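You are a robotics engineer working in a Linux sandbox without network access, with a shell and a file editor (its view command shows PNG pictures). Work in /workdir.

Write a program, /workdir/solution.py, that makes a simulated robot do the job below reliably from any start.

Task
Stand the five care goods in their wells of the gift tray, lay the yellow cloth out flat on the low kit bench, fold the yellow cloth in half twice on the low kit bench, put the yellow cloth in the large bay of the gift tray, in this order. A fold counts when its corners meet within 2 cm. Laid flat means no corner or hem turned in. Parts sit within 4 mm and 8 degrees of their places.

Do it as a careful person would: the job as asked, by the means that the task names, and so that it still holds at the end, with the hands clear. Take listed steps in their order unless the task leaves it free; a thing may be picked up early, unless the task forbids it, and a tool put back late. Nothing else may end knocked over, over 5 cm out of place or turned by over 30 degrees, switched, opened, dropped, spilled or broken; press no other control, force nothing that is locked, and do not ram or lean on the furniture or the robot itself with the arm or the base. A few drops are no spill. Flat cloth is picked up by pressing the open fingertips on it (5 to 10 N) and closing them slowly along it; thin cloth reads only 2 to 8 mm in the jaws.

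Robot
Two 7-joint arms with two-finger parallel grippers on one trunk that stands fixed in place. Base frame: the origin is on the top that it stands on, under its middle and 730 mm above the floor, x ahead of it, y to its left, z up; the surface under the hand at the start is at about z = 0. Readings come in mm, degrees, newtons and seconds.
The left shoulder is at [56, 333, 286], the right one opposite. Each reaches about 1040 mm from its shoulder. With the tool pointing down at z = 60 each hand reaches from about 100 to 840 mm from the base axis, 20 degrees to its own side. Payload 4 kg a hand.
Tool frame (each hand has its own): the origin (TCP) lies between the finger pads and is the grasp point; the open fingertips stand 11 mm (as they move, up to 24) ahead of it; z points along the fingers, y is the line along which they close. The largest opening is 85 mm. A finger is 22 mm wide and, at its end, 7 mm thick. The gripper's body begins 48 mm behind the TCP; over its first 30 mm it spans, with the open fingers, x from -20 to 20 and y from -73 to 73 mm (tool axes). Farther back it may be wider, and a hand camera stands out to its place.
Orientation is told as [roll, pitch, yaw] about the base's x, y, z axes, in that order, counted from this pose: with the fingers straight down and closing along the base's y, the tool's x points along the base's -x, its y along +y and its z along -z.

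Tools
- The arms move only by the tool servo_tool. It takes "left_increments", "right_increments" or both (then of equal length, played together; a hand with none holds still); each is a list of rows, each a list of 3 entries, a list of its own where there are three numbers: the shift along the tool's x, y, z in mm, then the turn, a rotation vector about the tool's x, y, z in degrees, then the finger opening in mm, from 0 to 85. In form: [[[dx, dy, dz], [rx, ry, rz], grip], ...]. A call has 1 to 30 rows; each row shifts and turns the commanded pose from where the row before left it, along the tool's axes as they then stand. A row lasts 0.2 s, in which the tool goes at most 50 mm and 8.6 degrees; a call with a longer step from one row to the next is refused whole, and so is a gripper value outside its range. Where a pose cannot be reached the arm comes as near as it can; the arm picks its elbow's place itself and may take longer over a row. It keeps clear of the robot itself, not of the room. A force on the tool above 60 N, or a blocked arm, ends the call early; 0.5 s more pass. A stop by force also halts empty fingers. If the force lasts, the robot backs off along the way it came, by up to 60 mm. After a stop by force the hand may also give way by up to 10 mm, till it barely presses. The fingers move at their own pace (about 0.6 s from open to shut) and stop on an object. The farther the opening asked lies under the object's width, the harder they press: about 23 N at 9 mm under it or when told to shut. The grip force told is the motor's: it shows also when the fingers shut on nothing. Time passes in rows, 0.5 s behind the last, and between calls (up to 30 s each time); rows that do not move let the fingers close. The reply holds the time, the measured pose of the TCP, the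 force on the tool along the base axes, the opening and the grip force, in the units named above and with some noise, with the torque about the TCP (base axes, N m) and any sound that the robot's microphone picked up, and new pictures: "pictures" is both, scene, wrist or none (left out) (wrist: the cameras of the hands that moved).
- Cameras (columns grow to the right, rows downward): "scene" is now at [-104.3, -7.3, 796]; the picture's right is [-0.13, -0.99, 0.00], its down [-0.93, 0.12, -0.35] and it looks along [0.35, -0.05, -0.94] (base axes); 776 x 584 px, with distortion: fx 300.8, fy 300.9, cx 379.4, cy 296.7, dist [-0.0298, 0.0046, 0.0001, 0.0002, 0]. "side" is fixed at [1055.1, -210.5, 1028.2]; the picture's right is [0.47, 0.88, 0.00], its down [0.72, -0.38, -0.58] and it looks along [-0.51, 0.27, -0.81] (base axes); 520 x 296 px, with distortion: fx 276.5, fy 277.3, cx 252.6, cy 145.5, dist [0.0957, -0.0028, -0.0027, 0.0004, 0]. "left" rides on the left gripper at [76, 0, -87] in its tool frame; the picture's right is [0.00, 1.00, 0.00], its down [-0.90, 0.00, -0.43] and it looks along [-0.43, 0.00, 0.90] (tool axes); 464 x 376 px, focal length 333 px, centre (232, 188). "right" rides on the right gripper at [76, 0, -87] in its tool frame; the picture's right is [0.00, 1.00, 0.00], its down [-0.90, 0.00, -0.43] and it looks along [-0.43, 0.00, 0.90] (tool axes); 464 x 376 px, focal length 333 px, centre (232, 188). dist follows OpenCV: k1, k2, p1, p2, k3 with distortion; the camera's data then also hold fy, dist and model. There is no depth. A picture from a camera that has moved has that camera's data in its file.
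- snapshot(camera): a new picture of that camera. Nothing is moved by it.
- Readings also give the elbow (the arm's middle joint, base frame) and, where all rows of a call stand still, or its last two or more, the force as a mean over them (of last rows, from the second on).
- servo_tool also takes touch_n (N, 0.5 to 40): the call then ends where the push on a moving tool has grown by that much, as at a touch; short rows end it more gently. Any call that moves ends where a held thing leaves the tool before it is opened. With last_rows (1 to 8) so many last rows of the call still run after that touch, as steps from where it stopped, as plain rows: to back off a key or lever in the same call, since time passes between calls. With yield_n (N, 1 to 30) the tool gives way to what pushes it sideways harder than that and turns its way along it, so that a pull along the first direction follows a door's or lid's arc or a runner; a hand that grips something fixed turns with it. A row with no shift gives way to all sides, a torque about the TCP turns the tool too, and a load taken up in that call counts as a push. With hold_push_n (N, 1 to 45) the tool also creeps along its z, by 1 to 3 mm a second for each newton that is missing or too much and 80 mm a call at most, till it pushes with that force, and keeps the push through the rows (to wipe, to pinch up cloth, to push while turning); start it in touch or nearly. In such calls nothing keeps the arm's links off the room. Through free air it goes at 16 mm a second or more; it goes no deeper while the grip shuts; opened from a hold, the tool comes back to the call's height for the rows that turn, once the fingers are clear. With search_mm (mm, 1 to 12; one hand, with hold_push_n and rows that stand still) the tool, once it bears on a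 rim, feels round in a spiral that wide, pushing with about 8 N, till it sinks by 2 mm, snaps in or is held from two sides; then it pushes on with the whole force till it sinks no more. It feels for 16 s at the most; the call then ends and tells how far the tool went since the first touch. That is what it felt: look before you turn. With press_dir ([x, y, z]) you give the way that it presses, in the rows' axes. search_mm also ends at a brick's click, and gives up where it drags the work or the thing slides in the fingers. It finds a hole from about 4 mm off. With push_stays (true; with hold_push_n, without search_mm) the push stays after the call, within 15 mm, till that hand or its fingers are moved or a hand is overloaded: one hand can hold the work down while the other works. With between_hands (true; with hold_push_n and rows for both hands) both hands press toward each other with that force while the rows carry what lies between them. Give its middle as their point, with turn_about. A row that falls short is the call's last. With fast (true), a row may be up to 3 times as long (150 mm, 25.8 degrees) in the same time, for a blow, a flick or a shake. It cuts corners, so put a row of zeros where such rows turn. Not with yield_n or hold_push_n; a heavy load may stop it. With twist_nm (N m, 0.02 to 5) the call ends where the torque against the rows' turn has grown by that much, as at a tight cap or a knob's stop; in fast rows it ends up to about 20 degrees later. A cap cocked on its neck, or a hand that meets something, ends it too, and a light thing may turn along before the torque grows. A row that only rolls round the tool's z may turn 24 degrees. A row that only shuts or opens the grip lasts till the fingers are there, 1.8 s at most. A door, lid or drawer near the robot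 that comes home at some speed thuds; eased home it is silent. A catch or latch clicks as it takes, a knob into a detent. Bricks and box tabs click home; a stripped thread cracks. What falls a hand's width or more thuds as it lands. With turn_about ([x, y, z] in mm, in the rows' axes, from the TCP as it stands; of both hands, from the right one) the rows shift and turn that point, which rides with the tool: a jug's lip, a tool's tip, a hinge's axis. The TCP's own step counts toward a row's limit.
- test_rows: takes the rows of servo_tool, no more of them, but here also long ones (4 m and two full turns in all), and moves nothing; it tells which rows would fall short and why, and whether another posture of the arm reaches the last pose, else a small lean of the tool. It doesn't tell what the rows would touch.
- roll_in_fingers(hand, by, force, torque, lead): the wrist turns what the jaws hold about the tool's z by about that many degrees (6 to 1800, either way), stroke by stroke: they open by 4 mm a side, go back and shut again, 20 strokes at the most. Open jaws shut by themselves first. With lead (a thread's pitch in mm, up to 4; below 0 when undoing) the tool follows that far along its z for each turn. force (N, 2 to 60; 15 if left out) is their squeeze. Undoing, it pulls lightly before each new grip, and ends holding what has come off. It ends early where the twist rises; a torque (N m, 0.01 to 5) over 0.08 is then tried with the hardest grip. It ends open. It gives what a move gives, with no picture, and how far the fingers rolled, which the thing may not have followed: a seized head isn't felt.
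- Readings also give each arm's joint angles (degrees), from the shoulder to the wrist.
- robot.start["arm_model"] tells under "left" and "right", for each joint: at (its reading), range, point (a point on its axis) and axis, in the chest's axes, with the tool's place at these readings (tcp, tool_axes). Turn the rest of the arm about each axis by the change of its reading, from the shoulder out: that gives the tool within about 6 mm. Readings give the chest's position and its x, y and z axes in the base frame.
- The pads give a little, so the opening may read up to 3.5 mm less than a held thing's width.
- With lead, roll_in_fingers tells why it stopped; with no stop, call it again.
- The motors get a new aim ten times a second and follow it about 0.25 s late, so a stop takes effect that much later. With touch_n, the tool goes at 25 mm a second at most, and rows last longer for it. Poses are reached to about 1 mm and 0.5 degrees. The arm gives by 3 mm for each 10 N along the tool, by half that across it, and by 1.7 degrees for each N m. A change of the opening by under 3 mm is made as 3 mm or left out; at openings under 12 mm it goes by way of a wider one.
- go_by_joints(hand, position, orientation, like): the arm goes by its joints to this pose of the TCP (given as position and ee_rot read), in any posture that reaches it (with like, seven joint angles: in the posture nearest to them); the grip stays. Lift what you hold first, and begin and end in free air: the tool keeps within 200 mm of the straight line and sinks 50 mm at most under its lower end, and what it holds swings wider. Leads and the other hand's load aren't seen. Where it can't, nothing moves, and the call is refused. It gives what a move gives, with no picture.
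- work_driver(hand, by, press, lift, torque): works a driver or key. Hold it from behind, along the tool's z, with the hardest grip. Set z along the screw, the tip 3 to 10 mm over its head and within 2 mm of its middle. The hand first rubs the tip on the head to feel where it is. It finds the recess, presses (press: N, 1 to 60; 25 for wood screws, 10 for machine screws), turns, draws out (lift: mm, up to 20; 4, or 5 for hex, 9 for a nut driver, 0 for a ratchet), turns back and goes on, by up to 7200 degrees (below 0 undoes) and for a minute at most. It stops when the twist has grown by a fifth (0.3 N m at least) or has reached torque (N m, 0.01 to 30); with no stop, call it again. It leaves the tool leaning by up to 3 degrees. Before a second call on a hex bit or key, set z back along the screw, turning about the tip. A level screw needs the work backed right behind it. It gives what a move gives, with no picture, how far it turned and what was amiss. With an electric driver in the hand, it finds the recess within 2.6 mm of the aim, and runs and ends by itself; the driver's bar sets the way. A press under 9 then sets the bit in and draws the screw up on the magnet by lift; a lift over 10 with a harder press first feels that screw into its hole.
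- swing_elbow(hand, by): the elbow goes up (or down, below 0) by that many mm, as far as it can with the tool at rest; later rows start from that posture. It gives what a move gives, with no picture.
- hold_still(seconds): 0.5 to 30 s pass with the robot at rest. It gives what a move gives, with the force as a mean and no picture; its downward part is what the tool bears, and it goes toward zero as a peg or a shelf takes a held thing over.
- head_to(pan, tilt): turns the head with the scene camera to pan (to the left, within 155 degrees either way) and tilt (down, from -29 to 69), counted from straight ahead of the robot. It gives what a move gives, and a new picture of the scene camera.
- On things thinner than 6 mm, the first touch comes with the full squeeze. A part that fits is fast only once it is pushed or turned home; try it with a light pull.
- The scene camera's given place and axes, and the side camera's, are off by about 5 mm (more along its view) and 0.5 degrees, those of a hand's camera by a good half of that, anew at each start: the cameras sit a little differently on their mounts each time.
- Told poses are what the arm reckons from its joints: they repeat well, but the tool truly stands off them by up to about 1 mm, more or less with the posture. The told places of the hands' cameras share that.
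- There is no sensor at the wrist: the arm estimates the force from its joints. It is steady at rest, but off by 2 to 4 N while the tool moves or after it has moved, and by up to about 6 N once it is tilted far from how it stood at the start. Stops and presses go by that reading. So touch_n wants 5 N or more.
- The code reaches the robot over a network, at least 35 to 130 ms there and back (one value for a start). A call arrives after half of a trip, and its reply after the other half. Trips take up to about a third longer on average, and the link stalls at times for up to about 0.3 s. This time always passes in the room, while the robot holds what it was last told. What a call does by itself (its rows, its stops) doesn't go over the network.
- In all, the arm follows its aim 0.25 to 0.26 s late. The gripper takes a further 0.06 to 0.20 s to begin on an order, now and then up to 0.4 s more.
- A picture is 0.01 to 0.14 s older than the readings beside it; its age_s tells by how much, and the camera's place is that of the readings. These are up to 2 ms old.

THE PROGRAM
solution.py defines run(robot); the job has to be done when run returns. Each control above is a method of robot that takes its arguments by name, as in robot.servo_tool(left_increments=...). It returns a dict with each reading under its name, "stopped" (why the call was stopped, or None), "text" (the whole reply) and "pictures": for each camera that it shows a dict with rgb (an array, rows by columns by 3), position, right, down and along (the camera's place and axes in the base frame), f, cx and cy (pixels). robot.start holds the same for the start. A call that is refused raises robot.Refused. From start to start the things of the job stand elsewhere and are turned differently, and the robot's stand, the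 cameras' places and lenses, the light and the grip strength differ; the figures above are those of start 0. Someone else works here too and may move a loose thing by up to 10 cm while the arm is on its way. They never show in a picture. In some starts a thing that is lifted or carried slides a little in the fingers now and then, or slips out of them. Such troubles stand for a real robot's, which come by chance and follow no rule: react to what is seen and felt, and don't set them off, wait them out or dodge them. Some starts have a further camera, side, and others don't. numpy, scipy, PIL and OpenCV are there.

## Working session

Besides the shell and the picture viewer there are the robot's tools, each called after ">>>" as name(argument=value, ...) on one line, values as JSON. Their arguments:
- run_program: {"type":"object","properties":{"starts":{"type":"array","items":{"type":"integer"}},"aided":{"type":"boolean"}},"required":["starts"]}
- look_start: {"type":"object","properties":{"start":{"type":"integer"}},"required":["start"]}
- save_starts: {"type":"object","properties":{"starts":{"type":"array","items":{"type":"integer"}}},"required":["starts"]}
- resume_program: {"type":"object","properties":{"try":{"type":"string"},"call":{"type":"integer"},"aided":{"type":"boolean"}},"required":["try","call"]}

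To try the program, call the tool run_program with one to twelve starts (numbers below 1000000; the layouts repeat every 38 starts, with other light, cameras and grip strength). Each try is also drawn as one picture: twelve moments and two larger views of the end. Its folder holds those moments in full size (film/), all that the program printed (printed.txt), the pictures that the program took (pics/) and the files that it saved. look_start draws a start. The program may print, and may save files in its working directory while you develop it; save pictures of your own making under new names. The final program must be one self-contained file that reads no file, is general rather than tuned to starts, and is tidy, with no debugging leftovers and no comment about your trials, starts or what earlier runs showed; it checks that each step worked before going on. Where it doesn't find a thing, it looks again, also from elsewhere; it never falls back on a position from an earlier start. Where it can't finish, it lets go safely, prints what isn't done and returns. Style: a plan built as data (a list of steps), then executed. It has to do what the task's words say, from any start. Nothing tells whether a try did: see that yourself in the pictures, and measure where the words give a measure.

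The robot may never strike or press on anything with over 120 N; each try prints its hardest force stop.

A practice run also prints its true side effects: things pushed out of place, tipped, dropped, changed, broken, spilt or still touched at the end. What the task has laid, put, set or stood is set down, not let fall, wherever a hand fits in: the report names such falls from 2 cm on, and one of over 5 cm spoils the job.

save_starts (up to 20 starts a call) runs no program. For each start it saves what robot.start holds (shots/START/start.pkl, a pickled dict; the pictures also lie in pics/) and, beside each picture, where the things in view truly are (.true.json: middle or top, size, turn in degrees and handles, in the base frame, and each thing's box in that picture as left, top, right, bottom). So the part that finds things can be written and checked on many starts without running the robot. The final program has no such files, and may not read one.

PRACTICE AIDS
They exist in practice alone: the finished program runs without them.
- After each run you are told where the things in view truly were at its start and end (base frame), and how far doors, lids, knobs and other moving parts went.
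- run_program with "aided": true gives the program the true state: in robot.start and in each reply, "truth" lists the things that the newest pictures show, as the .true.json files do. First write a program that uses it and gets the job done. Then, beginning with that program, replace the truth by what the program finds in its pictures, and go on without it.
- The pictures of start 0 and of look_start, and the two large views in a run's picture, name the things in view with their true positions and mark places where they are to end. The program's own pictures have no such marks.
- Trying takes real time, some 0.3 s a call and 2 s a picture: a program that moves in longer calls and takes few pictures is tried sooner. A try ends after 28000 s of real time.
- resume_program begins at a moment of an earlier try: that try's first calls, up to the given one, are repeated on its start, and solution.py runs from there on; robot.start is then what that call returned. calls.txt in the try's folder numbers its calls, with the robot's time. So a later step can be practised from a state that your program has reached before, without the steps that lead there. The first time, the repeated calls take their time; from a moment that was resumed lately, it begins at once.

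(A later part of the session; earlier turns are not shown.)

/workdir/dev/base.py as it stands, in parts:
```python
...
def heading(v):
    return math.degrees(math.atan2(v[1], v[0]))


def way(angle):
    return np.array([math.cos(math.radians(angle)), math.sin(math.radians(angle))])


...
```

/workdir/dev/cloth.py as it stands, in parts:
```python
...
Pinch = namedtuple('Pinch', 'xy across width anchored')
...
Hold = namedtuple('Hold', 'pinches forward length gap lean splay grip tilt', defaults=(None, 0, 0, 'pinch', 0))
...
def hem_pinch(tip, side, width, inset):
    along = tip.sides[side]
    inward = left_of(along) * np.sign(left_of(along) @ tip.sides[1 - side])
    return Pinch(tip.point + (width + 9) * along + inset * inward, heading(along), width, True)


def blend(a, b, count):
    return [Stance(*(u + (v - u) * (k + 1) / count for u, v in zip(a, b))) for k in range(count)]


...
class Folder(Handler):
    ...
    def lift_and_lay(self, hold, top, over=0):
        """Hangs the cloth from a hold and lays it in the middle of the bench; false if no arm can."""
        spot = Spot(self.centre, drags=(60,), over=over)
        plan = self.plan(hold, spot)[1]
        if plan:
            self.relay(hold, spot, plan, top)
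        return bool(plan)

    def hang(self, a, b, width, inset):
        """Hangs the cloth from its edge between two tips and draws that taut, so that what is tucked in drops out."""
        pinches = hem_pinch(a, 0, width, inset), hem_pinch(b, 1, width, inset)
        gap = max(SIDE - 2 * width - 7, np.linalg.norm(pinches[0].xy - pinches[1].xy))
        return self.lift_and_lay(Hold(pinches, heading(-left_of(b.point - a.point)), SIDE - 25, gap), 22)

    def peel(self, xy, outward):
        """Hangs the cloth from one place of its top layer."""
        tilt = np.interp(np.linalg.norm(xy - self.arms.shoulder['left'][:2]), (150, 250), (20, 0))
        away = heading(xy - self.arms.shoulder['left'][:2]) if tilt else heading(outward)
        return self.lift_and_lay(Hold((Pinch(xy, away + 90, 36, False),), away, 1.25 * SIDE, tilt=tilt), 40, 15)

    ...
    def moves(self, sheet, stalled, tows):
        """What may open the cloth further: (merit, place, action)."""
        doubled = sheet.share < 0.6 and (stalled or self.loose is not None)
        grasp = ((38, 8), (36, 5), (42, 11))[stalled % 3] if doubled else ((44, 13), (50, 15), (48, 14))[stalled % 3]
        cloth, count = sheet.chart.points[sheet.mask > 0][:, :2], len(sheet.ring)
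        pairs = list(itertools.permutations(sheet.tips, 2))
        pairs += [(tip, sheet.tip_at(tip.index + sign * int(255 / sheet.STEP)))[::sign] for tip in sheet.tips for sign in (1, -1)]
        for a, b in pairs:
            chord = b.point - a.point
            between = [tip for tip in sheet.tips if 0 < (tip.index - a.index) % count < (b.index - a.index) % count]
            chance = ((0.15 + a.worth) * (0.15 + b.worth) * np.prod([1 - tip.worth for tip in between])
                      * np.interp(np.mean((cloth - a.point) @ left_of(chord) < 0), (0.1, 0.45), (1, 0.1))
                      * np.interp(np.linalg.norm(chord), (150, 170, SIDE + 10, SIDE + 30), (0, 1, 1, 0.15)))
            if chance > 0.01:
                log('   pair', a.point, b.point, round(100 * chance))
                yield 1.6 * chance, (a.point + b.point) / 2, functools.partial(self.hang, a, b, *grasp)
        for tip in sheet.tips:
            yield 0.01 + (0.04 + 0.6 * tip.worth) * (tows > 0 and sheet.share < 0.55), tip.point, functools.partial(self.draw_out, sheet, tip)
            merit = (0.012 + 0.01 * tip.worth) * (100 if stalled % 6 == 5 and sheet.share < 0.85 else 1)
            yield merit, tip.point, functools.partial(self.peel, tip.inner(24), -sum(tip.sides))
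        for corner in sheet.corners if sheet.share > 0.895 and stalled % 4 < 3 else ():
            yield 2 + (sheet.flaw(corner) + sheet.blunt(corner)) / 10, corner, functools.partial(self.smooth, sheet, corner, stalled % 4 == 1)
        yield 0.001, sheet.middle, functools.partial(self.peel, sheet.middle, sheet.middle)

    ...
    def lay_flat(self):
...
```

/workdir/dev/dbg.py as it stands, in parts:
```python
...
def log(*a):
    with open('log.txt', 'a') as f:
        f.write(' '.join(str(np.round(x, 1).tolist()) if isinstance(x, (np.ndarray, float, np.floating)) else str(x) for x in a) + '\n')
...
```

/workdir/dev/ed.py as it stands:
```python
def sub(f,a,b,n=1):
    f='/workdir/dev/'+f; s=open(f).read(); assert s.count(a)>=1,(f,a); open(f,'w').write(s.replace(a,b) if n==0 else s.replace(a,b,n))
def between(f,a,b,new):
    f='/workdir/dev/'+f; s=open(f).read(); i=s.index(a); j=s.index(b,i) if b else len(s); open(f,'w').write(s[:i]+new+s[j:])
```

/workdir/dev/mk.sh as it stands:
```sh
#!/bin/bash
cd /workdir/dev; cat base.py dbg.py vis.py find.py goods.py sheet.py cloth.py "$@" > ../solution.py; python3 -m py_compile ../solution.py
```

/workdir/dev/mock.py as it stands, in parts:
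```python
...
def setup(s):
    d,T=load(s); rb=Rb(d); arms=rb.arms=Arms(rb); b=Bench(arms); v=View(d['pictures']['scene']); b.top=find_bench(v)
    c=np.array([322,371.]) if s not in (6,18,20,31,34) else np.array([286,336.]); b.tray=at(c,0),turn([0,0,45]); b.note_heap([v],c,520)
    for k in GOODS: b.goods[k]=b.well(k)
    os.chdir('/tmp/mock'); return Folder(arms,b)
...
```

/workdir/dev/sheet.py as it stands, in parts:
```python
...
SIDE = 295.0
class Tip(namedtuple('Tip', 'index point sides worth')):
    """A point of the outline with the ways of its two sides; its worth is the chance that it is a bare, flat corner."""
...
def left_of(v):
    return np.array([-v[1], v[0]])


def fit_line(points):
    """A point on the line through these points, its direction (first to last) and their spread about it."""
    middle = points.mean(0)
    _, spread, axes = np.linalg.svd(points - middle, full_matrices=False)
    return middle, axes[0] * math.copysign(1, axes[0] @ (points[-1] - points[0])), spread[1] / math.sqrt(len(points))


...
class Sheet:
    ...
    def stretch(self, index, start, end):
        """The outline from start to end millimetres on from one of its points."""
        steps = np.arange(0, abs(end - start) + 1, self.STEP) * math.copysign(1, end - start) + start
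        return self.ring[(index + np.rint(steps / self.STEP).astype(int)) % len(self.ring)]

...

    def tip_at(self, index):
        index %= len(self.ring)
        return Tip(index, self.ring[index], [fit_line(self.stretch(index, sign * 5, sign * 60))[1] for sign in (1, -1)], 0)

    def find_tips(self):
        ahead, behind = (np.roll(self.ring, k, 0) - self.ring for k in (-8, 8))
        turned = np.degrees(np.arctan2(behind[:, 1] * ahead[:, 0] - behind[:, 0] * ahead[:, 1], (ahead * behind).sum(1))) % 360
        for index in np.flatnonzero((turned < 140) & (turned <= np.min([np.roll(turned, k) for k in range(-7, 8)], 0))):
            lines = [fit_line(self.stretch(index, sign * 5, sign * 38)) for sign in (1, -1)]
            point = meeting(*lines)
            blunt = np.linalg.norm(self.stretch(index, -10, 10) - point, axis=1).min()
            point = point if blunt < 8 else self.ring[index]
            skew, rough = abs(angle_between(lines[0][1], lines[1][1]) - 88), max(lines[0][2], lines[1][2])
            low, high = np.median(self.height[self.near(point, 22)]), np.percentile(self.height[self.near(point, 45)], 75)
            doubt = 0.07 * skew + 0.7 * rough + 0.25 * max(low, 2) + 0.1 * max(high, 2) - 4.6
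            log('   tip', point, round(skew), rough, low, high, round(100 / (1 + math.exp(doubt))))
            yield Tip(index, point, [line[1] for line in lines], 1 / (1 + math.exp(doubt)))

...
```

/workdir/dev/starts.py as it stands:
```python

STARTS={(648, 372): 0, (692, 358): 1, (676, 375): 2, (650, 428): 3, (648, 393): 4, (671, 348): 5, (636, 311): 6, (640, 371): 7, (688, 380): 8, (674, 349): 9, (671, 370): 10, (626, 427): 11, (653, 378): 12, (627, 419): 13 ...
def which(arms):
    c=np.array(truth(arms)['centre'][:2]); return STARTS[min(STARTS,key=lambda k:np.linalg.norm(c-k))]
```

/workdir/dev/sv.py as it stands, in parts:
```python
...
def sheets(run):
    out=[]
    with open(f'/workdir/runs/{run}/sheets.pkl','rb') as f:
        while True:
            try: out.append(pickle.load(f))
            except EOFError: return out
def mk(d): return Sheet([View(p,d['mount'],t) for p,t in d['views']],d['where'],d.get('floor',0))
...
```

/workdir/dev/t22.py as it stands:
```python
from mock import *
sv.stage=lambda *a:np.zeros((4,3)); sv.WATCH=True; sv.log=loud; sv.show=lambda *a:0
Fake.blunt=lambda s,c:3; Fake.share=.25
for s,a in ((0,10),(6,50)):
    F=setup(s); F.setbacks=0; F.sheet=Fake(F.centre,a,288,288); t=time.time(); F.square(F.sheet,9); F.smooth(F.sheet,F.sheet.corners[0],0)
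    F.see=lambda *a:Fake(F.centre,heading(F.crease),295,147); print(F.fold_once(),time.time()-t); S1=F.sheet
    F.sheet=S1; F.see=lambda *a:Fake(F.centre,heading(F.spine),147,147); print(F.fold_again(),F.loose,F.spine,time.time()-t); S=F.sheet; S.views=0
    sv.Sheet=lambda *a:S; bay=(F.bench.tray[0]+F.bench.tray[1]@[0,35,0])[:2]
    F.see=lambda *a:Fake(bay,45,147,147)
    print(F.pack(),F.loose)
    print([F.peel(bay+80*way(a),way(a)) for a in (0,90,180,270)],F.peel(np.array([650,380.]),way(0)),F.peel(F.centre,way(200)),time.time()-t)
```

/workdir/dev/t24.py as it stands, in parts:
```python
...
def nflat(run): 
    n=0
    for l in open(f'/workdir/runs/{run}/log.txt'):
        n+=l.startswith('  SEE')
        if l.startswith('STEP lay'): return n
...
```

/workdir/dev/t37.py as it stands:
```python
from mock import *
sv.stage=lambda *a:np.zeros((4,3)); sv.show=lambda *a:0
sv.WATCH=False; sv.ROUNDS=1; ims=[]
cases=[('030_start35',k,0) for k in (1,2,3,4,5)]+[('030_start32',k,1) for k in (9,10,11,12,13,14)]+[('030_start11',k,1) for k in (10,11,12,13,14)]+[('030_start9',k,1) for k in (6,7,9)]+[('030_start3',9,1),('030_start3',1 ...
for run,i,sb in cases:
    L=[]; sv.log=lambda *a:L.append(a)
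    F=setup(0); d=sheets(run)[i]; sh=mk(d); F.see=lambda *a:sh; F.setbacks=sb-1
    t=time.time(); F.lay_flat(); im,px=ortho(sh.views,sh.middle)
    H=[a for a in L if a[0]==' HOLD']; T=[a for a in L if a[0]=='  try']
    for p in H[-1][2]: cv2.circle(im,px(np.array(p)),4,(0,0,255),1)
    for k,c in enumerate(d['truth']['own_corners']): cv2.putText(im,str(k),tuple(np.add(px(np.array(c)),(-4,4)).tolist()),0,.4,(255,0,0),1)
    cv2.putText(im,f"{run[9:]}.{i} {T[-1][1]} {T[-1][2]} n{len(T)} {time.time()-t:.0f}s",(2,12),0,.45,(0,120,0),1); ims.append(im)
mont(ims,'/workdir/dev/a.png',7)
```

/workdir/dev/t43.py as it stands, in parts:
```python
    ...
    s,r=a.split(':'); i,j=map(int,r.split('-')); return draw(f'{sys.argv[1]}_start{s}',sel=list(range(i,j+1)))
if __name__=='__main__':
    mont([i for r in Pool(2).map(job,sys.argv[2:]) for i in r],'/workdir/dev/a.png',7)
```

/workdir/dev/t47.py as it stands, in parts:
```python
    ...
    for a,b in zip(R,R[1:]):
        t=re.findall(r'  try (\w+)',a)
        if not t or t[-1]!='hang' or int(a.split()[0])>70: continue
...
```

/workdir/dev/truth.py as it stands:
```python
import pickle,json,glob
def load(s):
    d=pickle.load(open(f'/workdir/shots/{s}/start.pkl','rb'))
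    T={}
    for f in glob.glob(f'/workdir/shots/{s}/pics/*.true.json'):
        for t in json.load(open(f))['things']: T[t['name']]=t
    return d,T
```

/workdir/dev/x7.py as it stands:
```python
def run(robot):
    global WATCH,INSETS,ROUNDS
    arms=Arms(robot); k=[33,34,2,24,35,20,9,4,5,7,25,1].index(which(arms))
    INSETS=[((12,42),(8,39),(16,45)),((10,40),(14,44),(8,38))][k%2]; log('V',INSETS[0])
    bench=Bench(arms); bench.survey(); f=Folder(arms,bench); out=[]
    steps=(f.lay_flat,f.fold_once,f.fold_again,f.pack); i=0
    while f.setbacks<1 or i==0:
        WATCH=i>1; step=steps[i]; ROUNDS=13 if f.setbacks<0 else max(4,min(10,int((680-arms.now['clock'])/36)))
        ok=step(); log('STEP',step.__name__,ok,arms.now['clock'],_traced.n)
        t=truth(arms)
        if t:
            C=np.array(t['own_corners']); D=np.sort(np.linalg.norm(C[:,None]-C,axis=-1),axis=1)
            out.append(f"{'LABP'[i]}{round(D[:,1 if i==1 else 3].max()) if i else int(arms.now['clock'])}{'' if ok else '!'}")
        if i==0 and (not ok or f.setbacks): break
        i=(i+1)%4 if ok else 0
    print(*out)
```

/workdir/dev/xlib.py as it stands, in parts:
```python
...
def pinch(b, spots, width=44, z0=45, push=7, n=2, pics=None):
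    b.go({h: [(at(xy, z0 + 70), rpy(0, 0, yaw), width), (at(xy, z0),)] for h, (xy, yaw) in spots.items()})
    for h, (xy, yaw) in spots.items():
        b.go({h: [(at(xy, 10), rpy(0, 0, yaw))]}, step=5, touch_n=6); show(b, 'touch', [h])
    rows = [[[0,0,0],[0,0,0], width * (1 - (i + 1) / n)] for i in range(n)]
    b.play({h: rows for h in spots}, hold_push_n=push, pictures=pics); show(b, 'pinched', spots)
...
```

View /workdir/dev/a.png

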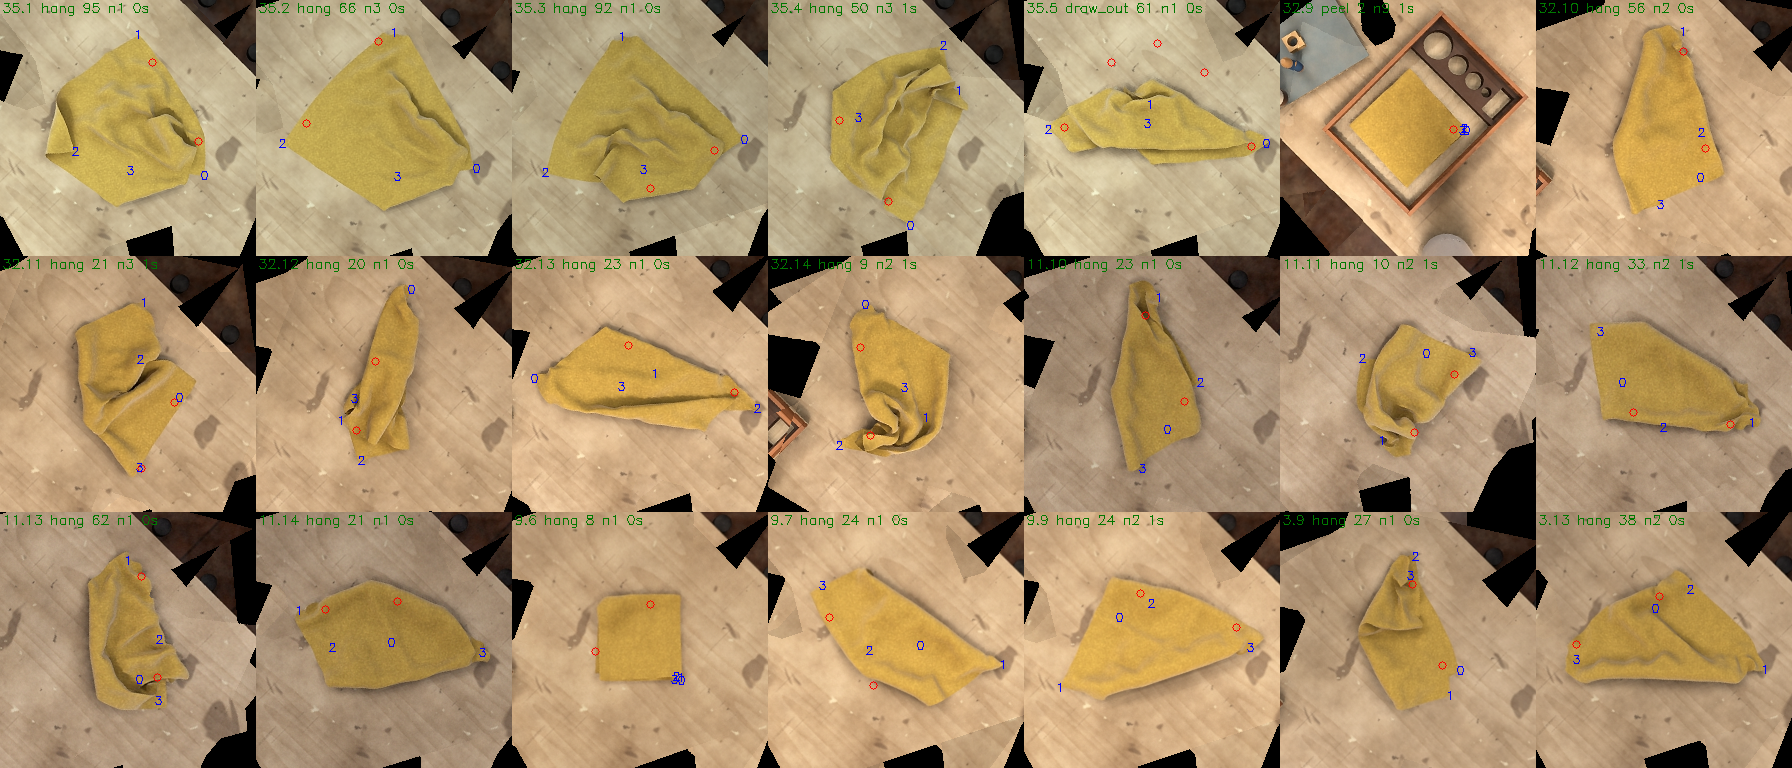

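```bash
cd /workdir/dev; export OMP_NUM_THREADS=1; cat > e2.py <<'E'
from ed import *
f='cloth.py'
between(f,"    along = tip.sides[side]","def blend","""    along = tip.sides[side]
    return Pinch(tip.point + (width + 9) * along + inset * (1, -1)[side] * left_of(along), heading(along), width, True)


""")
between(f,"    def hang(self","    def peel(",'''    def hang(self, a, b):
        """Hangs the cloth from two pinches at its edge and draws that taut, so that what is tucked in drops out."""
        gap = max(SIDE - 2 * a.width - 7, np.linalg.norm(a.xy - b.xy))
        return self.lift_and_lay(Hold((a, b), heading(-left_of(b.xy - a.xy)), SIDE - 25, gap), 22)

''')
sub(f,"sheet.tip_at(tip.index + sign * int(255 / sheet.STEP)))[::sign] for tip in sheet.tips for sign in (1, -1)]","sheet.partner(tip, sign * far))[::sign] for tip in sheet.tips for sign in (1, -1) for far in (205, 235)]")
between(f,"            if chance > 0.01:","        for tip in sheet.tips:\n            yield 0.01","""            pinches = hem_pinch(a, 0, *grasp), hem_pinch(b, 1, *grasp)
            astray = max(sheet.outside(pinch.xy + k * pinch.width / 2 * way(pinch.across)) for pinch in pinches for k in (-1, 1))
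            chance *= np.interp(astray, (-2, 6), (1, 0))
            if chance > 0.01:
                log('   pair', a.point, b.point, round(100 * chance))
                yield 1.6 * chance, (a.point + b.point) / 2, functools.partial(self.hang, *pinches)
""")
between('sheet.py','    def tip_at(','    def find_tips','''    def partner(self, tip, far):
        """A stand-in for the next corner: it continues the edge as that runs so far along the outline from a tip."""
        middle, along, _ = fit_line(self.stretch(tip.index, 0.88 * far, 1.12 * far))
        return Tip((tip.index + int(far / self.STEP)) % len(self.ring), middle + 50 * along, [-along, -along], 0)

    def outside(self, xy):
        return -cv2.pointPolygonTest(self.ring.astype(np.float32), tuple(map(float, xy)), True)

''')
E
python3 e2.py; ./mk.sh xs.py starts.py x7.py; python3 t37.py; cat > t49.py <<'E'
# would the hangs of earlier first attempts still be chosen?
from mock import *
sv.stage=lambda *a:np.zeros((4,3)); sv.show=lambda *a:0
sv.WATCH=False; sv.ROUNDS=1
from multiprocessing import Pool
def job(run):
    out=[]; R=open(f'/workdir/runs/{run}/log.txt').read().split('STEP')[0].split('  SEE')[1:]; S=sheets(run)
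    for i,(r,d) in enumerate(zip(R,S)):
        t=re.findall(r'  try (\w+)',r)
        if i==0 or i>3 or not t: continue
        L=[]; sv.log=lambda *a:L.append(a); F=setup(0); sh=mk(d); F.see=lambda *a:sh; F.lay_flat()
        H=[a for a in L if a[0]==' HOLD']; T=[a for a in L if a[0]=='  try']
        if not T: continue
        C=np.array(d['truth']['own_corners'])[:,:2]; D=np.linalg.norm(np.array(H[-1][2])[:,None]-C,axis=-1)
        out.append(f"{round(100*sh.share)}{t[-1][0]}>{T[-1][1][0]}"+(str(list(zip(D.argmin(1).tolist(),D.min(1).round().astype(int).tolist()))).replace(' ','') if T[-1][1]=='hang' else ''))
    return run[1:].replace('_start','.')+' '+' '.join(out)
if __name__=='__main__': print('\n'.join(Pool(2).map(job,[r.split('/')[-1] for r in sorted(glob.glob('/workdir/runs/0[23][09]_start*')) if '020' not in r])))
E
python3 t49.py
```

```text
29.13 71h>h[(2,51),(3,55)] 80h>h[(3,57),(0,57)]
29.15 60h>h[(0,56),(1,55)]
29.16 42h>h[(2,56),(3,54)]
29.18 78h>h[(0,57),(1,53)]
29.19 76h>h[(3,54),(0,57)]
29.21 75h>h[(0,57),(1,55)]
29.23 41h>h[(2,55),(3,53)]
29.24 37h>d 38d>d 37d>d
29.26 40h>h[(2,56),(3,54)]
29.28 83h>h[(3,56),(0,56)] 92s>s
29.29 84h>h[(3,55),(0,55)]
29.31 37d>h[(2,51),(3,54)] 57h>h[(3,56),(0,55)] 88h>h[(1,53),(2,54)]
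30.10 30d>d 43h>h[(2,56),(3,53)] 89h>h[(0,53),(1,57)]
30.11 32d>d 71h>h[(3,56),(0,54)]
30.2 31d>d 32p>d 28h>d
30.20 37d>d 41h>h[(1,53),(3,84)]
30.24 36h>h[(2,57),(3,53)] 43d>d 32p>d
30.3 76h>h[(3,53),(0,57)]
30.32 65d>h[(0,6),(1,56)] 42h>h[(0,56),(1,56)]
30.33 77h>h[(3,55),(0,56)]
30.34 85h>h[(3,55),(0,59)]
30.35 65h>h[(0,63),(1,55)] 73d>h[(0,60),(1,73)] 72d>h[(3,36),(0,58)]
30.6 30h>h[(3,56),(0,55)] 59h>h[(3,55),(0,53)]
30.9 76h>h[(0,57),(1,57)]
```

```bash
cd /workdir/dev; export OMP_NUM_THREADS=1; cat > t50.py <<'E'
from mock import *
sv.stage=lambda *a:np.zeros((4,3)); sv.show=lambda *a:0
sv.WATCH=False; sv.ROUNDS=1
run,i=sys.argv[1],int(sys.argv[2]); F=setup(int(run.split('start')[1])); d=sheets(run)[i]
sv.log=lambda *a:print(*[np.round(x) if isinstance(x,(float,np.ndarray)) else x for x in a]); sh=mk(d); F.see=lambda *a:sh; print(d['truth']['own_corners']); F.lay_flat()
E
python3 t50.py 030_start20 2; python3 t50.py 029_start24 1 | grep -v plan
```

```text
   tip [ 326. -152.] 36 1.0 3.0 15.0 30
   tip [ 334. -186.] 3 1.0 0.0 2.0 96
   tip [551. -22.] 9 0.0 0.0 1.0 95
   tip [292.   8.] 8 1.0 9.0 10.0 63
   tip [264. -52.] 19 1.0 2.0 9.0 75
[[333.0, -187.0, 2.0], [550.0, -19.0, 1.0], [399.0, -81.0, 9.0], [262.0, -49.0, 6.0]]
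 misfit [173.  34.  28.] [10. 18. 15.  2.] 0
   pair [ 334. -186.] [551. -22.] 85
   pair [551. -22.] [264. -52.] 7
   pair [551. -22.] [292.   8.] 86
   pair [292.   8.] [ 334. -186.] 10
   pair [292.   8.] [ 326. -152.] 5
   pair [ 334. -186.] [544. -62.] 16
   pair [ 334. -186.] [548. -31.] 13
   pair [298.   9.] [ 334. -186.] 2
   pair [308.  35.] [ 334. -186.] 2
   pair [551. -22.] [312.   2.] 17
   pair [551. -22.] [284.   9.] 17
   pair [ 371. -177.] [551. -22.] 14
   pair [ 342. -183.] [551. -22.] 12
   pair [472.  23.] [264. -52.] 2
   pair [501.  22.] [264. -52.] 2
   pair [292.   8.] [ 310. -182.] 3
   pair [292.   8.] [ 338. -215.] 1
   pair [535.  -7.] [292.   8.] 12
   pair [557. -26.] [292.   8.] 12
   pair [310.  37.] [ 326. -152.] 1
  try hang 138
  plan 514.0 [['right', 'left'], 184, 150, -90.0, 60]
 HOLD 1 [[498.0, -8.0], [340.0, -17.0]]
  plan ['right', 'left'] 184 150 -90.0
   tip [ 340. -168.] 16 3.0 2.0 9.0 54
   tip [ 369. -214.] 20 1.0 3.0 5.0 80
   tip [547.  21.] 0 0.0 1.0 1.0 98
   tip [347. -23.] 58 2.0 13.0 17.0 0
   tip [334. -64.] 71 2.0 17.0 23.0 0
[[334.0, -161.0, 3.0], [447.0, -143.0, 1.0], [550.0, 23.0, 1.0], [332.0, -47.0, 3.0]]
 misfit [173.  41.  18.] [23.  4.  5. 15.] 0
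   pair [547.  21.] [ 340. -168.] 8
   pair [547.  21.] [347. -23.] 17
   pair [ 369. -214.] [547.  21.] 20
   pair [547.  21.] [315. -45.] 15
   pair [547.  21.] [320. -82.] 10
   pair [ 427. -192.] [547.  21.] 17
   pair [ 421. -218.] [547.  21.] 17
   pair [ 369. -214.] [534. -46.] 4
   pair [ 369. -214.] [542. -17.] 4
   pair [414.  14.] [ 340. -168.] 9
   pair [440.  27.] [ 340. -168.] 7
   pair [575.  14.] [347. -23.] 2
  try draw_out 64
 HOLD 1 [[524.0, 7.0], [370.0, 104.0], [293.0, 100.0], [291.0, -4.0], [366.0, -207.0]]
```

```bash
cd /workdir/dev; export OMP_NUM_THREADS=1; python3 - <<'E'
from ed import *
sub('cloth.py',"(0.15 + a.worth) * (0.15 + b.worth)","(0.13 + a.worth ** 2) * (0.13 + b.worth ** 2)")
sub('cloth.py',"if chance > 0.01:","if chance > 0.008:")
E
./mk.sh xs.py starts.py x7.py; python3 t22.py | grep -c True; python3 t50.py 030_start20 2 | tail -3
```

```text
8
  plan 588.0 [['right', 'left'], 34, 30, -90.0, 60]
 HOLD 1 [[381.0, -159.0], [519.0, -66.0]]
  plan ['right', 'left'] 34 30 -90.0
```

>>> run_program(starts=[33,34,2,24,35,20,9,4,5,7,25,1], aided=true)

```text
start 33: the program ran to its end; ended at 527 s after 188 calls; force stops 0; side effects: none; picture: runs/031_start33/film.png
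truly, at the start (base frame, mm): tin of table wax middle [443.0, 465.0, 22.0], turned 4.0 degrees; small oil bottle middle [494.0, 552.0, 51.0], turned 147.0 degrees; turned wax dauber middle [465.0, 610.0, 36.0], turned -124.0 degrees; blue filler stick middle [352.0, 525.0, 24.0], turned 72.0 degrees; red rubbing block middle [353.0, 629.0, 24.0], turned 144.0 degrees; yellow cloth middle [654.0, 421.0, 18.0], its own corners [[702.0, 498.0, 1.0], [583.0, 478.0, 1.0], [654.0, 258.0, 12.0], [752.0, 401.0, 3.0]], 32% lying open; low kit bench top [304.0, 92.0, 0.0], turned -135.0 degrees; large bay of the gift tray top [297.0, 396.0, 6.0], turned -135.0 degrees; care goods board middle [435.0, 583.0, 10.0], turned -135.0 degrees; gift tray middle [322.0, 371.0, 13.0], turned -135.0 degrees
truly, at the end (base frame, mm): tin of table wax middle [443.0, 465.0, 22.0], turned 4.0 degrees; small oil bottle middle [494.0, 552.0, 51.0], turned 147.0 degrees; turned wax dauber middle [465.0, 610.0, 36.0], turned -124.0 degrees; blue filler stick middle [352.0, 525.0, 24.0], turned 72.0 degrees; red rubbing block middle [353.0, 629.0, 24.0], turned 144.0 degrees; yellow cloth middle [394.0, -43.0, 1.0], its own corners [[215.0, 53.0, 1.0], [294.0, -225.0, 1.0], [577.0, -142.0, 1.0], [494.0, 137.0, 4.0]], 99% lying open; low kit bench top [304.0, 92.0, 0.0], turned -135.0 degrees; large bay of the gift tray top [297.0, 396.0, 6.0], turned -135.0 degrees; rough oak board middle [42.0, -651.0, 61.0], turned 45.0 degrees
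L157 A9 B298! L526

start 34: the program ran to its end; ended at 745 s after 252 calls; force stops 0; side effects: none; picture: runs/031_start34/film.png
truly, at the start (base frame, mm): tin of table wax middle [438.0, 505.0, 22.0], turned -71.0 degrees; small oil bottle middle [548.0, 545.0, 42.0], turned -18.0 degrees; turned wax dauber middle [399.0, 641.0, 36.0], turned -50.0 degrees; blue filler stick middle [465.0, 626.0, 24.0], turned 84.0 degrees; red rubbing block middle [337.0, 497.0, 24.0], turned 141.0 degrees; yellow cloth middle [619.0, 377.0, 17.0], its own corners [[707.0, 420.0, 2.0], [581.0, 444.0, 1.0], [527.0, 357.0, 5.0], [726.0, 321.0, 5.0]], 32% lying open; low kit bench top [269.0, 57.0, 0.0], turned -135.0 degrees; large bay of the gift tray top [262.0, 361.0, 6.0], turned -135.0 degrees; care goods board middle [400.0, 548.0, 10.0], turned -135.0 degrees; gift tray middle [286.0, 336.0, 13.0], turned -135.0 degrees
truly, at the end (base frame, mm): tin of table wax middle [438.0, 505.0, 22.0], turned -71.0 degrees; small oil bottle middle [548.0, 545.0, 42.0], turned -18.0 degrees; turned wax dauber middle [399.0, 641.0, 36.0], turned -50.0 degrees; blue filler stick middle [465.0, 626.0, 24.0], turned 84.0 degrees; red rubbing block middle [337.0, 497.0, 24.0], turned 141.0 degrees; yellow cloth middle [479.0, -100.0, 8.0], its own corners [[518.0, -98.0, 1.0], [437.0, -5.0, 1.0], [407.0, -235.0, 2.0], [495.0, -198.0, 14.0]], 42% lying open; low kit bench top [269.0, 57.0, 0.0], turned -135.0 degrees; large bay of the gift tray top [262.0, 361.0, 6.0], turned -135.0 degrees
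L151 A6 B28 P10 L745!

start 2: the program ran to its end; ended at 760 s after 273 calls; force stops 0; side effects: none; picture: runs/031_start2/film.png
truly, at the start (base frame, mm): tin of table wax middle [483.0, 614.0, 22.0], turned -59.0 degrees; small oil bottle middle [509.0, 549.0, 51.0], turned 44.0 degrees; turned wax dauber middle [425.0, 481.0, 36.0], turned -36.0 degrees; blue filler stick middle [556.0, 608.0, 24.0], turned 62.0 degrees; red rubbing block middle [387.0, 658.0, 24.0], turned 146.0 degrees; yellow cloth middle [676.0, 375.0, 17.0], its own corners [[721.0, 432.0, 1.0], [618.0, 408.0, 1.0], [652.0, 315.0, 61.0], [770.0, 367.0, 2.0]], 29% lying open; low kit bench top [304.0, 92.0, 0.0], turned -135.0 degrees; large bay of the gift tray top [297.0, 396.0, 6.0], turned -135.0 degrees; care goods board middle [409.0, 581.0, 10.0], turned -137.0 degrees; gift tray middle [322.0, 371.0, 13.0], turned -135.0 degrees
truly, at the end (base frame, mm): tin of table wax middle [483.0, 614.0, 22.0], turned -59.0 degrees; small oil bottle middle [509.0, 549.0, 51.0], turned 44.0 degrees; turned wax dauber middle [425.0, 481.0, 36.0], turned -36.0 degrees; blue filler stick middle [556.0, 608.0, 24.0], turned 62.0 degrees; red rubbing block middle [387.0, 658.0, 24.0], turned 146.0 degrees; yellow cloth middle [394.0, -31.0, 3.0], its own corners [[200.0, -63.0, 1.0], [423.0, -205.0, 2.0], [590.0, 17.0, 1.0], [352.0, 159.0, 10.0]], 91% lying open; low kit bench top [304.0, 92.0, 0.0], turned -135.0 degrees; large bay of the gift tray top [297.0, 396.0, 6.0], turned -135.0 degrees; gift tray middle [322.0, 371.0, 13.0], turned -135.0 degrees; walnut banding strip middle [537.0, 42.0, -201.0], turned -45.0 degrees; maple banding strip middle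 [488.0, -7.0, -201.0], turned -45.0 degrees; cork pad middle [587.0, 92.0, -201.0], turned -45.0 degrees; oak pressure bar middle [424.0, -198.0, -205.0], turned -135.0 degrees; banding parts board middle [361.0, -134.0, -214.0], turned -135.0 degrees
L179 A6 B10 P9 L759!

start 24: the program ran to its end; ended at 810 s after 296 calls; force stops 0; side effects: none; picture: runs/031_start24/film.png
truly, at the start (base frame, mm): tin of table wax middle [398.0, 649.0, 22.0], turned 69.0 degrees; small oil bottle middle [421.0, 482.0, 51.0], turned -3.0 degrees; turned wax dauber middle [414.0, 566.0, 36.0], turned -175.0 degrees; blue filler stick middle [482.0, 592.0, 33.0], turned -171.0 degrees; red rubbing block middle [498.0, 635.0, 24.0], turned -131.0 degrees; yellow cloth middle [656.0, 394.0, 15.0], its own corners [[699.0, 459.0, 1.0], [602.0, 414.0, 1.0], [599.0, 297.0, 3.0], [750.0, 394.0, 2.0]], 31% lying open; low kit bench top [304.0, 92.0, 0.0], turned -135.0 degrees; large bay of the gift tray top [297.0, 396.0, 6.0], turned -135.0 degrees; care goods board middle [448.0, 574.0, 10.0], turned -137.0 degrees; gift tray middle [322.0, 371.0, 13.0], turned -135.0 degrees
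truly, at the end (base frame, mm): tin of table wax middle [398.0, 649.0, 22.0], turned 69.0 degrees; small oil bottle middle [424.0, 483.0, 51.0], turned -7.0 degrees; turned wax dauber middle [414.0, 566.0, 36.0], turned -175.0 degrees; blue filler stick middle [482.0, 592.0, 33.0], turned -171.0 degrees; red rubbing block middle [498.0, 635.0, 24.0], turned -131.0 degrees; yellow cloth middle [369.0, -61.0, 4.0], its own corners [[202.0, 50.0, 6.0], [309.0, -211.0, 1.0], [486.0, -176.0, 1.0], [486.0, 93.0, 2.0]], 85% lying open; low kit bench top [304.0, 92.0, 0.0], turned -135.0 degrees; large bay of the gift tray top [297.0, 396.0, 6.0], turned -135.0 degrees; gift tray middle [322.0, 371.0, 13.0], turned -135.0 degrees
L350 A13 B18 P22 L810!

start 35: the program ran to its end; ended at 738 s after 262 calls; force stops 0; side effects: none; picture: runs/031_start35/film.png
truly, at the start (base frame, mm): tin of table wax middle [504.0, 497.0, 20.0], turned -22.0 degrees; small oil bottle middle [588.0, 510.0, 17.0], turned -134.0 degrees; turned wax dauber middle [332.0, 615.0, 36.0], turned -170.0 degrees; blue filler stick middle [381.0, 545.0, 33.0], turned 162.0 degrees; red rubbing block middle [441.0, 637.0, 24.0], turned 50.0 degrees; yellow cloth middle [638.0, 370.0, 15.0], its own corners [[694.0, 451.0, 1.0], [581.0, 419.0, 1.0], [620.0, 323.0, 37.0], [731.0, 340.0, 2.0]], 32% lying open; low kit bench top [304.0, 92.0, 0.0], turned -135.0 degrees; large bay of the gift tray top [297.0, 396.0, 6.0], turned -135.0 degrees; care goods board middle [439.0, 588.0, 10.0], turned -131.0 degrees; gift tray middle [322.0, 371.0, 13.0], turned -135.0 degrees
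truly, at the end (base frame, mm): tin of table wax middle [504.0, 497.0, 20.0], turned -22.0 degrees; small oil bottle middle [588.0, 510.0, 17.0], turned -134.0 degrees; turned wax dauber middle [332.0, 615.0, 36.0], turned -170.0 degrees; blue filler stick middle [381.0, 545.0, 33.0], turned 162.0 degrees; red rubbing block middle [441.0, 637.0, 24.0], turned 50.0 degrees; yellow cloth middle [382.0, -76.0, 2.0], its own corners [[209.0, 39.0, 3.0], [300.0, -222.0, 1.0], [543.0, -197.0, 1.0], [489.0, 82.0, 8.0]], 93% lying open; low kit bench top [304.0, 92.0, 0.0], turned -135.0 degrees; large bay of the gift tray top [297.0, 396.0, 6.0], turned -135.0 degrees; gift tray middle [322.0, 371.0, 13.0], turned -135.0 degrees
L151 A10 B13 P13 L737!

start 20: the program ran to its end; ended at 721 s after 266 calls; force stops 0; side effects: none; picture: runs/031_start20/film.png
truly, at the start (base frame, mm): tin of table wax middle [430.0, 420.0, 20.0], turned -70.0 degrees; small oil bottle middle [399.0, 500.0, 51.0], turned 99.0 degrees; turned wax dauber middle [357.0, 606.0, 36.0], turned -53.0 degrees; blue filler stick middle [426.0, 572.0, 33.0], turned -137.0 degrees; red rubbing block middle [468.0, 625.0, 21.0], turned -59.0 degrees; yellow cloth middle [610.0, 325.0, 23.0], its own corners [[676.0, 389.0, 3.0], [554.0, 368.0, 1.0], [533.0, 292.0, 35.0], [700.0, 286.0, 3.0]], 21% lying open; low kit bench top [269.0, 57.0, 0.0], turned -135.0 degrees; large bay of the gift tray top [262.0, 361.0, 6.0], turned -135.0 degrees; care goods board middle [404.0, 548.0, 10.0], turned -133.0 degrees; gift tray middle [286.0, 336.0, 13.0], turned -135.0 degrees
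truly, at the end (base frame, mm): tin of table wax middle [430.0, 420.0, 20.0], turned -70.0 degrees; small oil bottle middle [399.0, 500.0, 51.0], turned 99.0 degrees; turned wax dauber middle [357.0, 606.0, 36.0], turned -53.0 degrees; blue filler stick middle [426.0, 572.0, 33.0], turned -137.0 degrees; red rubbing block middle [468.0, 625.0, 21.0], turned -59.0 degrees; yellow cloth middle [420.0, 21.0, 2.0], its own corners [[622.0, 9.0, 1.0], [453.0, 170.0, 1.0], [220.0, 28.0, 19.0], [414.0, -184.0, 3.0]], 95% lying open; low kit bench top [269.0, 57.0, 0.0], turned -135.0 degrees; large bay of the gift tray top [262.0, 361.0, 6.0], turned -135.0 degrees; gift tray middle [286.0, 336.0, 13.0], turned -135.0 degrees; rough oak board middle [7.0, -686.0, 61.0], turned 45.0 degrees; care goods board middle [404.0, 548.0, 10.0], turned -133.0 degrees
L181 A8 B20! L720!

start 9: the program ran to its end; ended at 507 s after 181 calls; force stops 0; side effects: none; picture: runs/031_start9/film.png
truly, at the start (base frame, mm): tin of table wax middle [429.0, 494.0, 22.0], turned 15.0 degrees; small oil bottle middle [506.0, 514.0, 51.0], turned 29.0 degrees; turned wax dauber middle [390.0, 619.0, 36.0], turned 178.0 degrees; blue filler stick middle [377.0, 682.0, 24.0], turned -55.0 degrees; red rubbing block middle [336.0, 546.0, 15.0], turned -135.0 degrees; yellow cloth middle [674.0, 349.0, 16.0], its own corners [[760.0, 417.0, 2.0], [637.0, 401.0, 1.0], [556.0, 279.0, 13.0], [743.0, 306.0, 1.0]], 32% lying open; low kit bench top [304.0, 92.0, 0.0], turned -135.0 degrees; large bay of the gift tray top [297.0, 396.0, 6.0], turned -135.0 degrees; care goods board middle [448.0, 573.0, 10.0], turned -136.0 degrees; gift tray middle [322.0, 371.0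, 13.0], turned -135.0 degrees
truly, at the end (base frame, mm): tin of table wax middle [429.0, 494.0, 22.0], turned 15.0 degrees; small oil bottle middle [506.0, 514.0, 51.0], turned 29.0 degrees; turned wax dauber middle [390.0, 619.0, 36.0], turned 178.0 degrees; blue filler stick middle [377.0, 682.0, 24.0], turned -55.0 degrees; red rubbing block middle [336.0, 546.0, 15.0], turned -135.0 degrees; yellow cloth middle [415.0, -15.0, 2.0], its own corners [[594.0, -119.0, 2.0], [503.0, 140.0, 1.0], [231.0, 81.0, 1.0], [315.0, -195.0, 6.0]], 98% lying open; low kit bench top [304.0, 92.0, 0.0], turned -135.0 degrees; large bay of the gift tray top [297.0, 396.0, 6.0], turned -135.0 degrees; gift tray middle [322.0, 371.0, 13.0], turned -135.0 degrees; walnut banding strip middle [537.0, 42.0, -201.0], turned -45.0 degrees; cork pad middle [587.0, 92.0, -201.0], turned -45.0 degrees; rough oak board middle [42.0, -651.0, 61.0], turned 45.0 degrees; maple banding strip middle [488.0, -7.0, -201.0], turned -45.0 degrees
L506!

start 4: the program ran to its end; ended at 733 s after 262 calls; force stops 0; side effects: none; picture: runs/031_start4/film.png
truly, at the start (base frame, mm): tin of table wax middle [521.0, 518.0, 22.0], turned -85.0 degrees; small oil bottle middle [634.0, 542.0, 17.0], turned 55.0 degrees; turned wax dauber middle [427.0, 557.0, 36.0], turned 104.0 degrees; blue filler stick middle [534.0, 602.0, 33.0], turned -49.0 degrees; red rubbing block middle [369.0, 680.0, 15.0], turned 131.0 degrees; yellow cloth middle [648.0, 393.0, 16.0], its own corners [[703.0, 460.0, 4.0], [588.0, 440.0, 1.0], [579.0, 315.0, 14.0], [731.0, 379.0, 2.0]], 28% lying open; low kit bench top [304.0, 92.0, 0.0], turned -135.0 degrees; large bay of the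 gift tray top [297.0, 396.0, 6.0], turned -135.0 degrees; care goods board middle [471.0, 591.0, 10.0], turned -125.0 degrees; gift tray middle [322.0, 371.0, 13.0], turned -135.0 degrees
truly, at the end (base frame, mm): tin of table wax middle [521.0, 518.0, 22.0], turned -85.0 degrees; small oil bottle middle [634.0, 542.0, 17.0], turned 55.0 degrees; turned wax dauber middle [427.0, 557.0, 36.0], turned 104.0 degrees; blue filler stick middle [534.0, 602.0, 33.0], turned -49.0 degrees; red rubbing block middle [369.0, 680.0, 15.0], turned 131.0 degrees; yellow cloth middle [363.0, 44.0, 2.0], its own corners [[560.0, 104.0, 1.0], [324.0, 163.0, 2.0], [172.0, -13.0, 4.0], [414.0, -145.0, 1.0]], 94% lying open; low kit bench top [304.0, 92.0, 0.0], turned -135.0 degrees; large bay of the gift tray top [297.0, 396.0, 6.0], turned -135.0 degrees; gift tray middle [322.0, 371.0, 13.0], turned -135.0 degrees; care goods board middle [471.0, 591.0, 10.0], turned -125.0 degrees
L202 A15 B22 P23 L733!

start 5: the program ran to its end; ended at 514 s after 167 calls; force stops 0; side effects: none; picture: runs/031_start5/film.png
truly, at the start (base frame, mm): tin of table wax middle [481.0, 463.0, 19.0], turned 117.0 degrees; small oil bottle middle [463.0, 719.0, 42.0], turned 158.0 degrees; turned wax dauber middle [472.0, 581.0, 36.0], turned 100.0 degrees; blue filler stick middle [370.0, 538.0, 33.0], turned 68.0 degrees; red rubbing block middle [509.0, 655.0, 15.0], turned -136.0 degrees; yellow cloth middle [671.0, 348.0, 14.0], its own corners [[759.0, 429.0, 1.0], [618.0, 421.0, 1.0], [557.0, 255.0, 2.0], [739.0, 310.0, 1.0]], 37% lying open; low kit bench top [304.0, 92.0, 0.0], turned -135.0 degrees; large bay of the gift tray top [297.0, 396.0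, 6.0], turned -135.0 degrees; care goods board middle [436.0, 576.0, 10.0], turned -133.0 degrees; gift tray middle [322.0, 371.0, 13.0], turned -135.0 degrees
truly, at the end (base frame, mm): tin of table wax middle [481.0, 463.0, 19.0], turned 117.0 degrees; small oil bottle middle [463.0, 719.0, 42.0], turned 158.0 degrees; turned wax dauber middle [472.0, 581.0, 36.0], turned 100.0 degrees; blue filler stick middle [370.0, 538.0, 33.0], turned 68.0 degrees; red rubbing block middle [509.0, 655.0, 15.0], turned -136.0 degrees; yellow cloth middle [397.0, -31.0, 1.0], its own corners [[196.0, -81.0, 1.0], [449.0, -234.0, 1.0], [600.0, 22.0, 1.0], [347.0, 154.0, 15.0]], 100% lying open; low kit bench top [304.0, 92.0, 0.0], turned -135.0 degrees; large bay of the gift tray top [297.0, 396.0, 6.0], turned -135.0 degrees; care goods board middle [436.0, 576.0, 10.0], turned -133.0 degrees; gift tray middle [322.0, 371.0, 13.0], turned -135.0 degrees
L514!

start 7: the program ran to its end; ended at 490 s after 177 calls; force stops 0; side effects: none; picture: runs/031_start7/film.png
truly, at the start (base frame, mm): tin of table wax middle [357.0, 659.0, 20.0], turned 68.0 degrees; small oil bottle middle [588.0, 504.0, 17.0], turned -141.0 degrees; turned wax dauber middle [374.0, 563.0, 36.0], turned -74.0 degrees; blue filler stick middle [428.0, 607.0, 33.0], turned -12.0 degrees; red rubbing block middle [403.0, 728.0, 13.0], turned -44.0 degrees; yellow cloth middle [640.0, 371.0, 17.0], its own corners [[696.0, 443.0, 1.0], [586.0, 406.0, 1.0], [573.0, 276.0, 1.0], [741.0, 364.0, 2.0]], 30% lying open; low kit bench top [304.0, 92.0, 0.0], turned -135.0 degrees; large bay of the gift tray top [297.0, 396.0, 6.0], turned -135.0 degrees; care goods board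 middle [436.0, 585.0, 10.0], turned -141.0 degrees; gift tray middle [322.0, 371.0, 13.0], turned -135.0 degrees
truly, at the end (base frame, mm): tin of table wax middle [357.0, 659.0, 20.0], turned 68.0 degrees; small oil bottle middle [588.0, 504.0, 17.0], turned -141.0 degrees; turned wax dauber middle [374.0, 563.0, 36.0], turned -74.0 degrees; blue filler stick middle [428.0, 607.0, 33.0], turned -12.0 degrees; red rubbing block middle [403.0, 728.0, 13.0], turned -44.0 degrees; yellow cloth middle [385.0, -39.0, 1.0], its own corners [[202.0, 54.0, 1.0], [480.0, 144.0, 1.0], [569.0, -137.0, 3.0], [284.0, -222.0, 2.0]], 100% lying open; low kit bench top [304.0, 92.0, 0.0], turned -135.0 degrees; large bay of the gift tray top [297.0, 396.0, 6.0], turned -135.0 degrees; rough oak board middle [42.0, -651.0, 61.0], turned 45.0 degrees
L151 A4 B110! L490

start 25: the program ran to its end; ended at 668 s after 249 calls; force stops 0; side effects: none; picture: runs/031_start25/film.png
truly, at the start (base frame, mm): tin of table wax middle [475.0, 505.0, 22.0], turned -94.0 degrees; small oil bottle middle [468.0, 621.0, 51.0], turned 78.0 degrees; turned wax dauber middle [343.0, 611.0, 36.0], turned -62.0 degrees; blue filler stick middle [390.0, 477.0, 20.0], turned -80.0 degrees; red rubbing block middle [391.0, 687.0, 20.0], turned 81.0 degrees; yellow cloth middle [647.0, 441.0, 18.0], its own corners [[737.0, 504.0, 4.0], [605.0, 481.0, 1.0], [588.0, 437.0, 26.0], [730.0, 386.0, 5.0]], 23% lying open; low kit bench top [304.0, 92.0, 0.0], turned -135.0 degrees; large bay of the gift tray top [297.0, 396.0, 6.0], turned -135.0 degrees; care goods board middle [445.0, 576.0, 10.0], turned -139.0 degrees; gift tray middle [322.0, 371.0, 13.0], turned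 -135.0 degrees
truly, at the end (base frame, mm): tin of table wax middle [475.0, 505.0, 22.0], turned -94.0 degrees; small oil bottle middle [468.0, 621.0, 51.0], turned 78.0 degrees; turned wax dauber middle [343.0, 611.0, 36.0], turned -62.0 degrees; blue filler stick middle [390.0, 477.0, 20.0], turned -80.0 degrees; red rubbing block middle [391.0, 687.0, 20.0], turned 81.0 degrees; yellow cloth middle [344.0, -139.0, 2.0], its own corners [[525.0, -237.0, 1.0], [254.0, -311.0, 1.0], [162.0, -46.0, 5.0], [441.0, 45.0, 1.0]], 99% lying open; low kit bench top [304.0, 92.0, 0.0], turned -135.0 degrees; large bay of the gift tray top [297.0, 396.0, 6.0], turned -135.0 degrees; rough oak board middle [42.0, -651.0, 61.0], turned 45.0 degrees; maple banding strip middle [134.0, -361.0, -201.0], turned -45.0 degrees; oak pressure bar middle [424.0, -198.0, -205.0], turned -135.0 degrees; banding parts board middle [361.0, -134.0, -214.0], turned -135.0 degrees
L149 A6 B96! L667!

start 1: the program ran to its end; ended at 479 s after 153 calls; force stops 0; side effects: none; picture: runs/031_start1/film.png
truly, at the start (base frame, mm): tin of table wax middle [405.0, 518.0, 22.0], turned 150.0 degrees; small oil bottle middle [474.0, 485.0, 51.0], turned -55.0 degrees; turned wax dauber middle [431.0, 633.0, 36.0], turned 42.0 degrees; blue filler stick middle [470.0, 543.0, 33.0], turned -91.0 degrees; red rubbing block middle [508.0, 645.0, 24.0], turned 53.0 degrees; yellow cloth middle [692.0, 358.0, 19.0], its own corners [[736.0, 421.0, 1.0], [627.0, 388.0, 1.0], [632.0, 293.0, 18.0], [782.0, 366.0, 2.0]], 26% lying open; low kit bench top [304.0, 92.0, 0.0], turned -135.0 degrees; large bay of the gift tray top [297.0, 396.0, 6.0], turned -135.0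 degrees; care goods board middle [449.0, 588.0, 10.0], turned -139.0 degrees; gift tray middle [322.0, 371.0, 13.0], turned -135.0 degrees
truly, at the end (base frame, mm): tin of table wax middle [405.0, 518.0, 22.0], turned 150.0 degrees; small oil bottle middle [474.0, 485.0, 51.0], turned -55.0 degrees; turned wax dauber middle [431.0, 633.0, 36.0], turned 42.0 degrees; blue filler stick middle [470.0, 543.0, 33.0], turned -91.0 degrees; red rubbing block middle [508.0, 645.0, 24.0], turned 53.0 degrees; yellow cloth middle [457.0, -20.0, 2.0], its own corners [[661.0, 29.0, 1.0], [428.0, 103.0, 1.0], [255.0, -63.0, 4.0], [500.0, -218.0, 4.0]], 92% lying open; low kit bench top [304.0, 92.0, 0.0], turned -135.0 degrees; large bay of the gift tray top [297.0, 396.0, 6.0], turned -135.0 degrees; gift tray middle [322.0, 371.0, 13.0], turned -135.0 degrees; rough oak board middle [42.0, -651.0, 61.0], turned 45.0 degrees; banding parts board middle [361.0, -134.0, -214.0], turned -135.0 degrees
L478!
```

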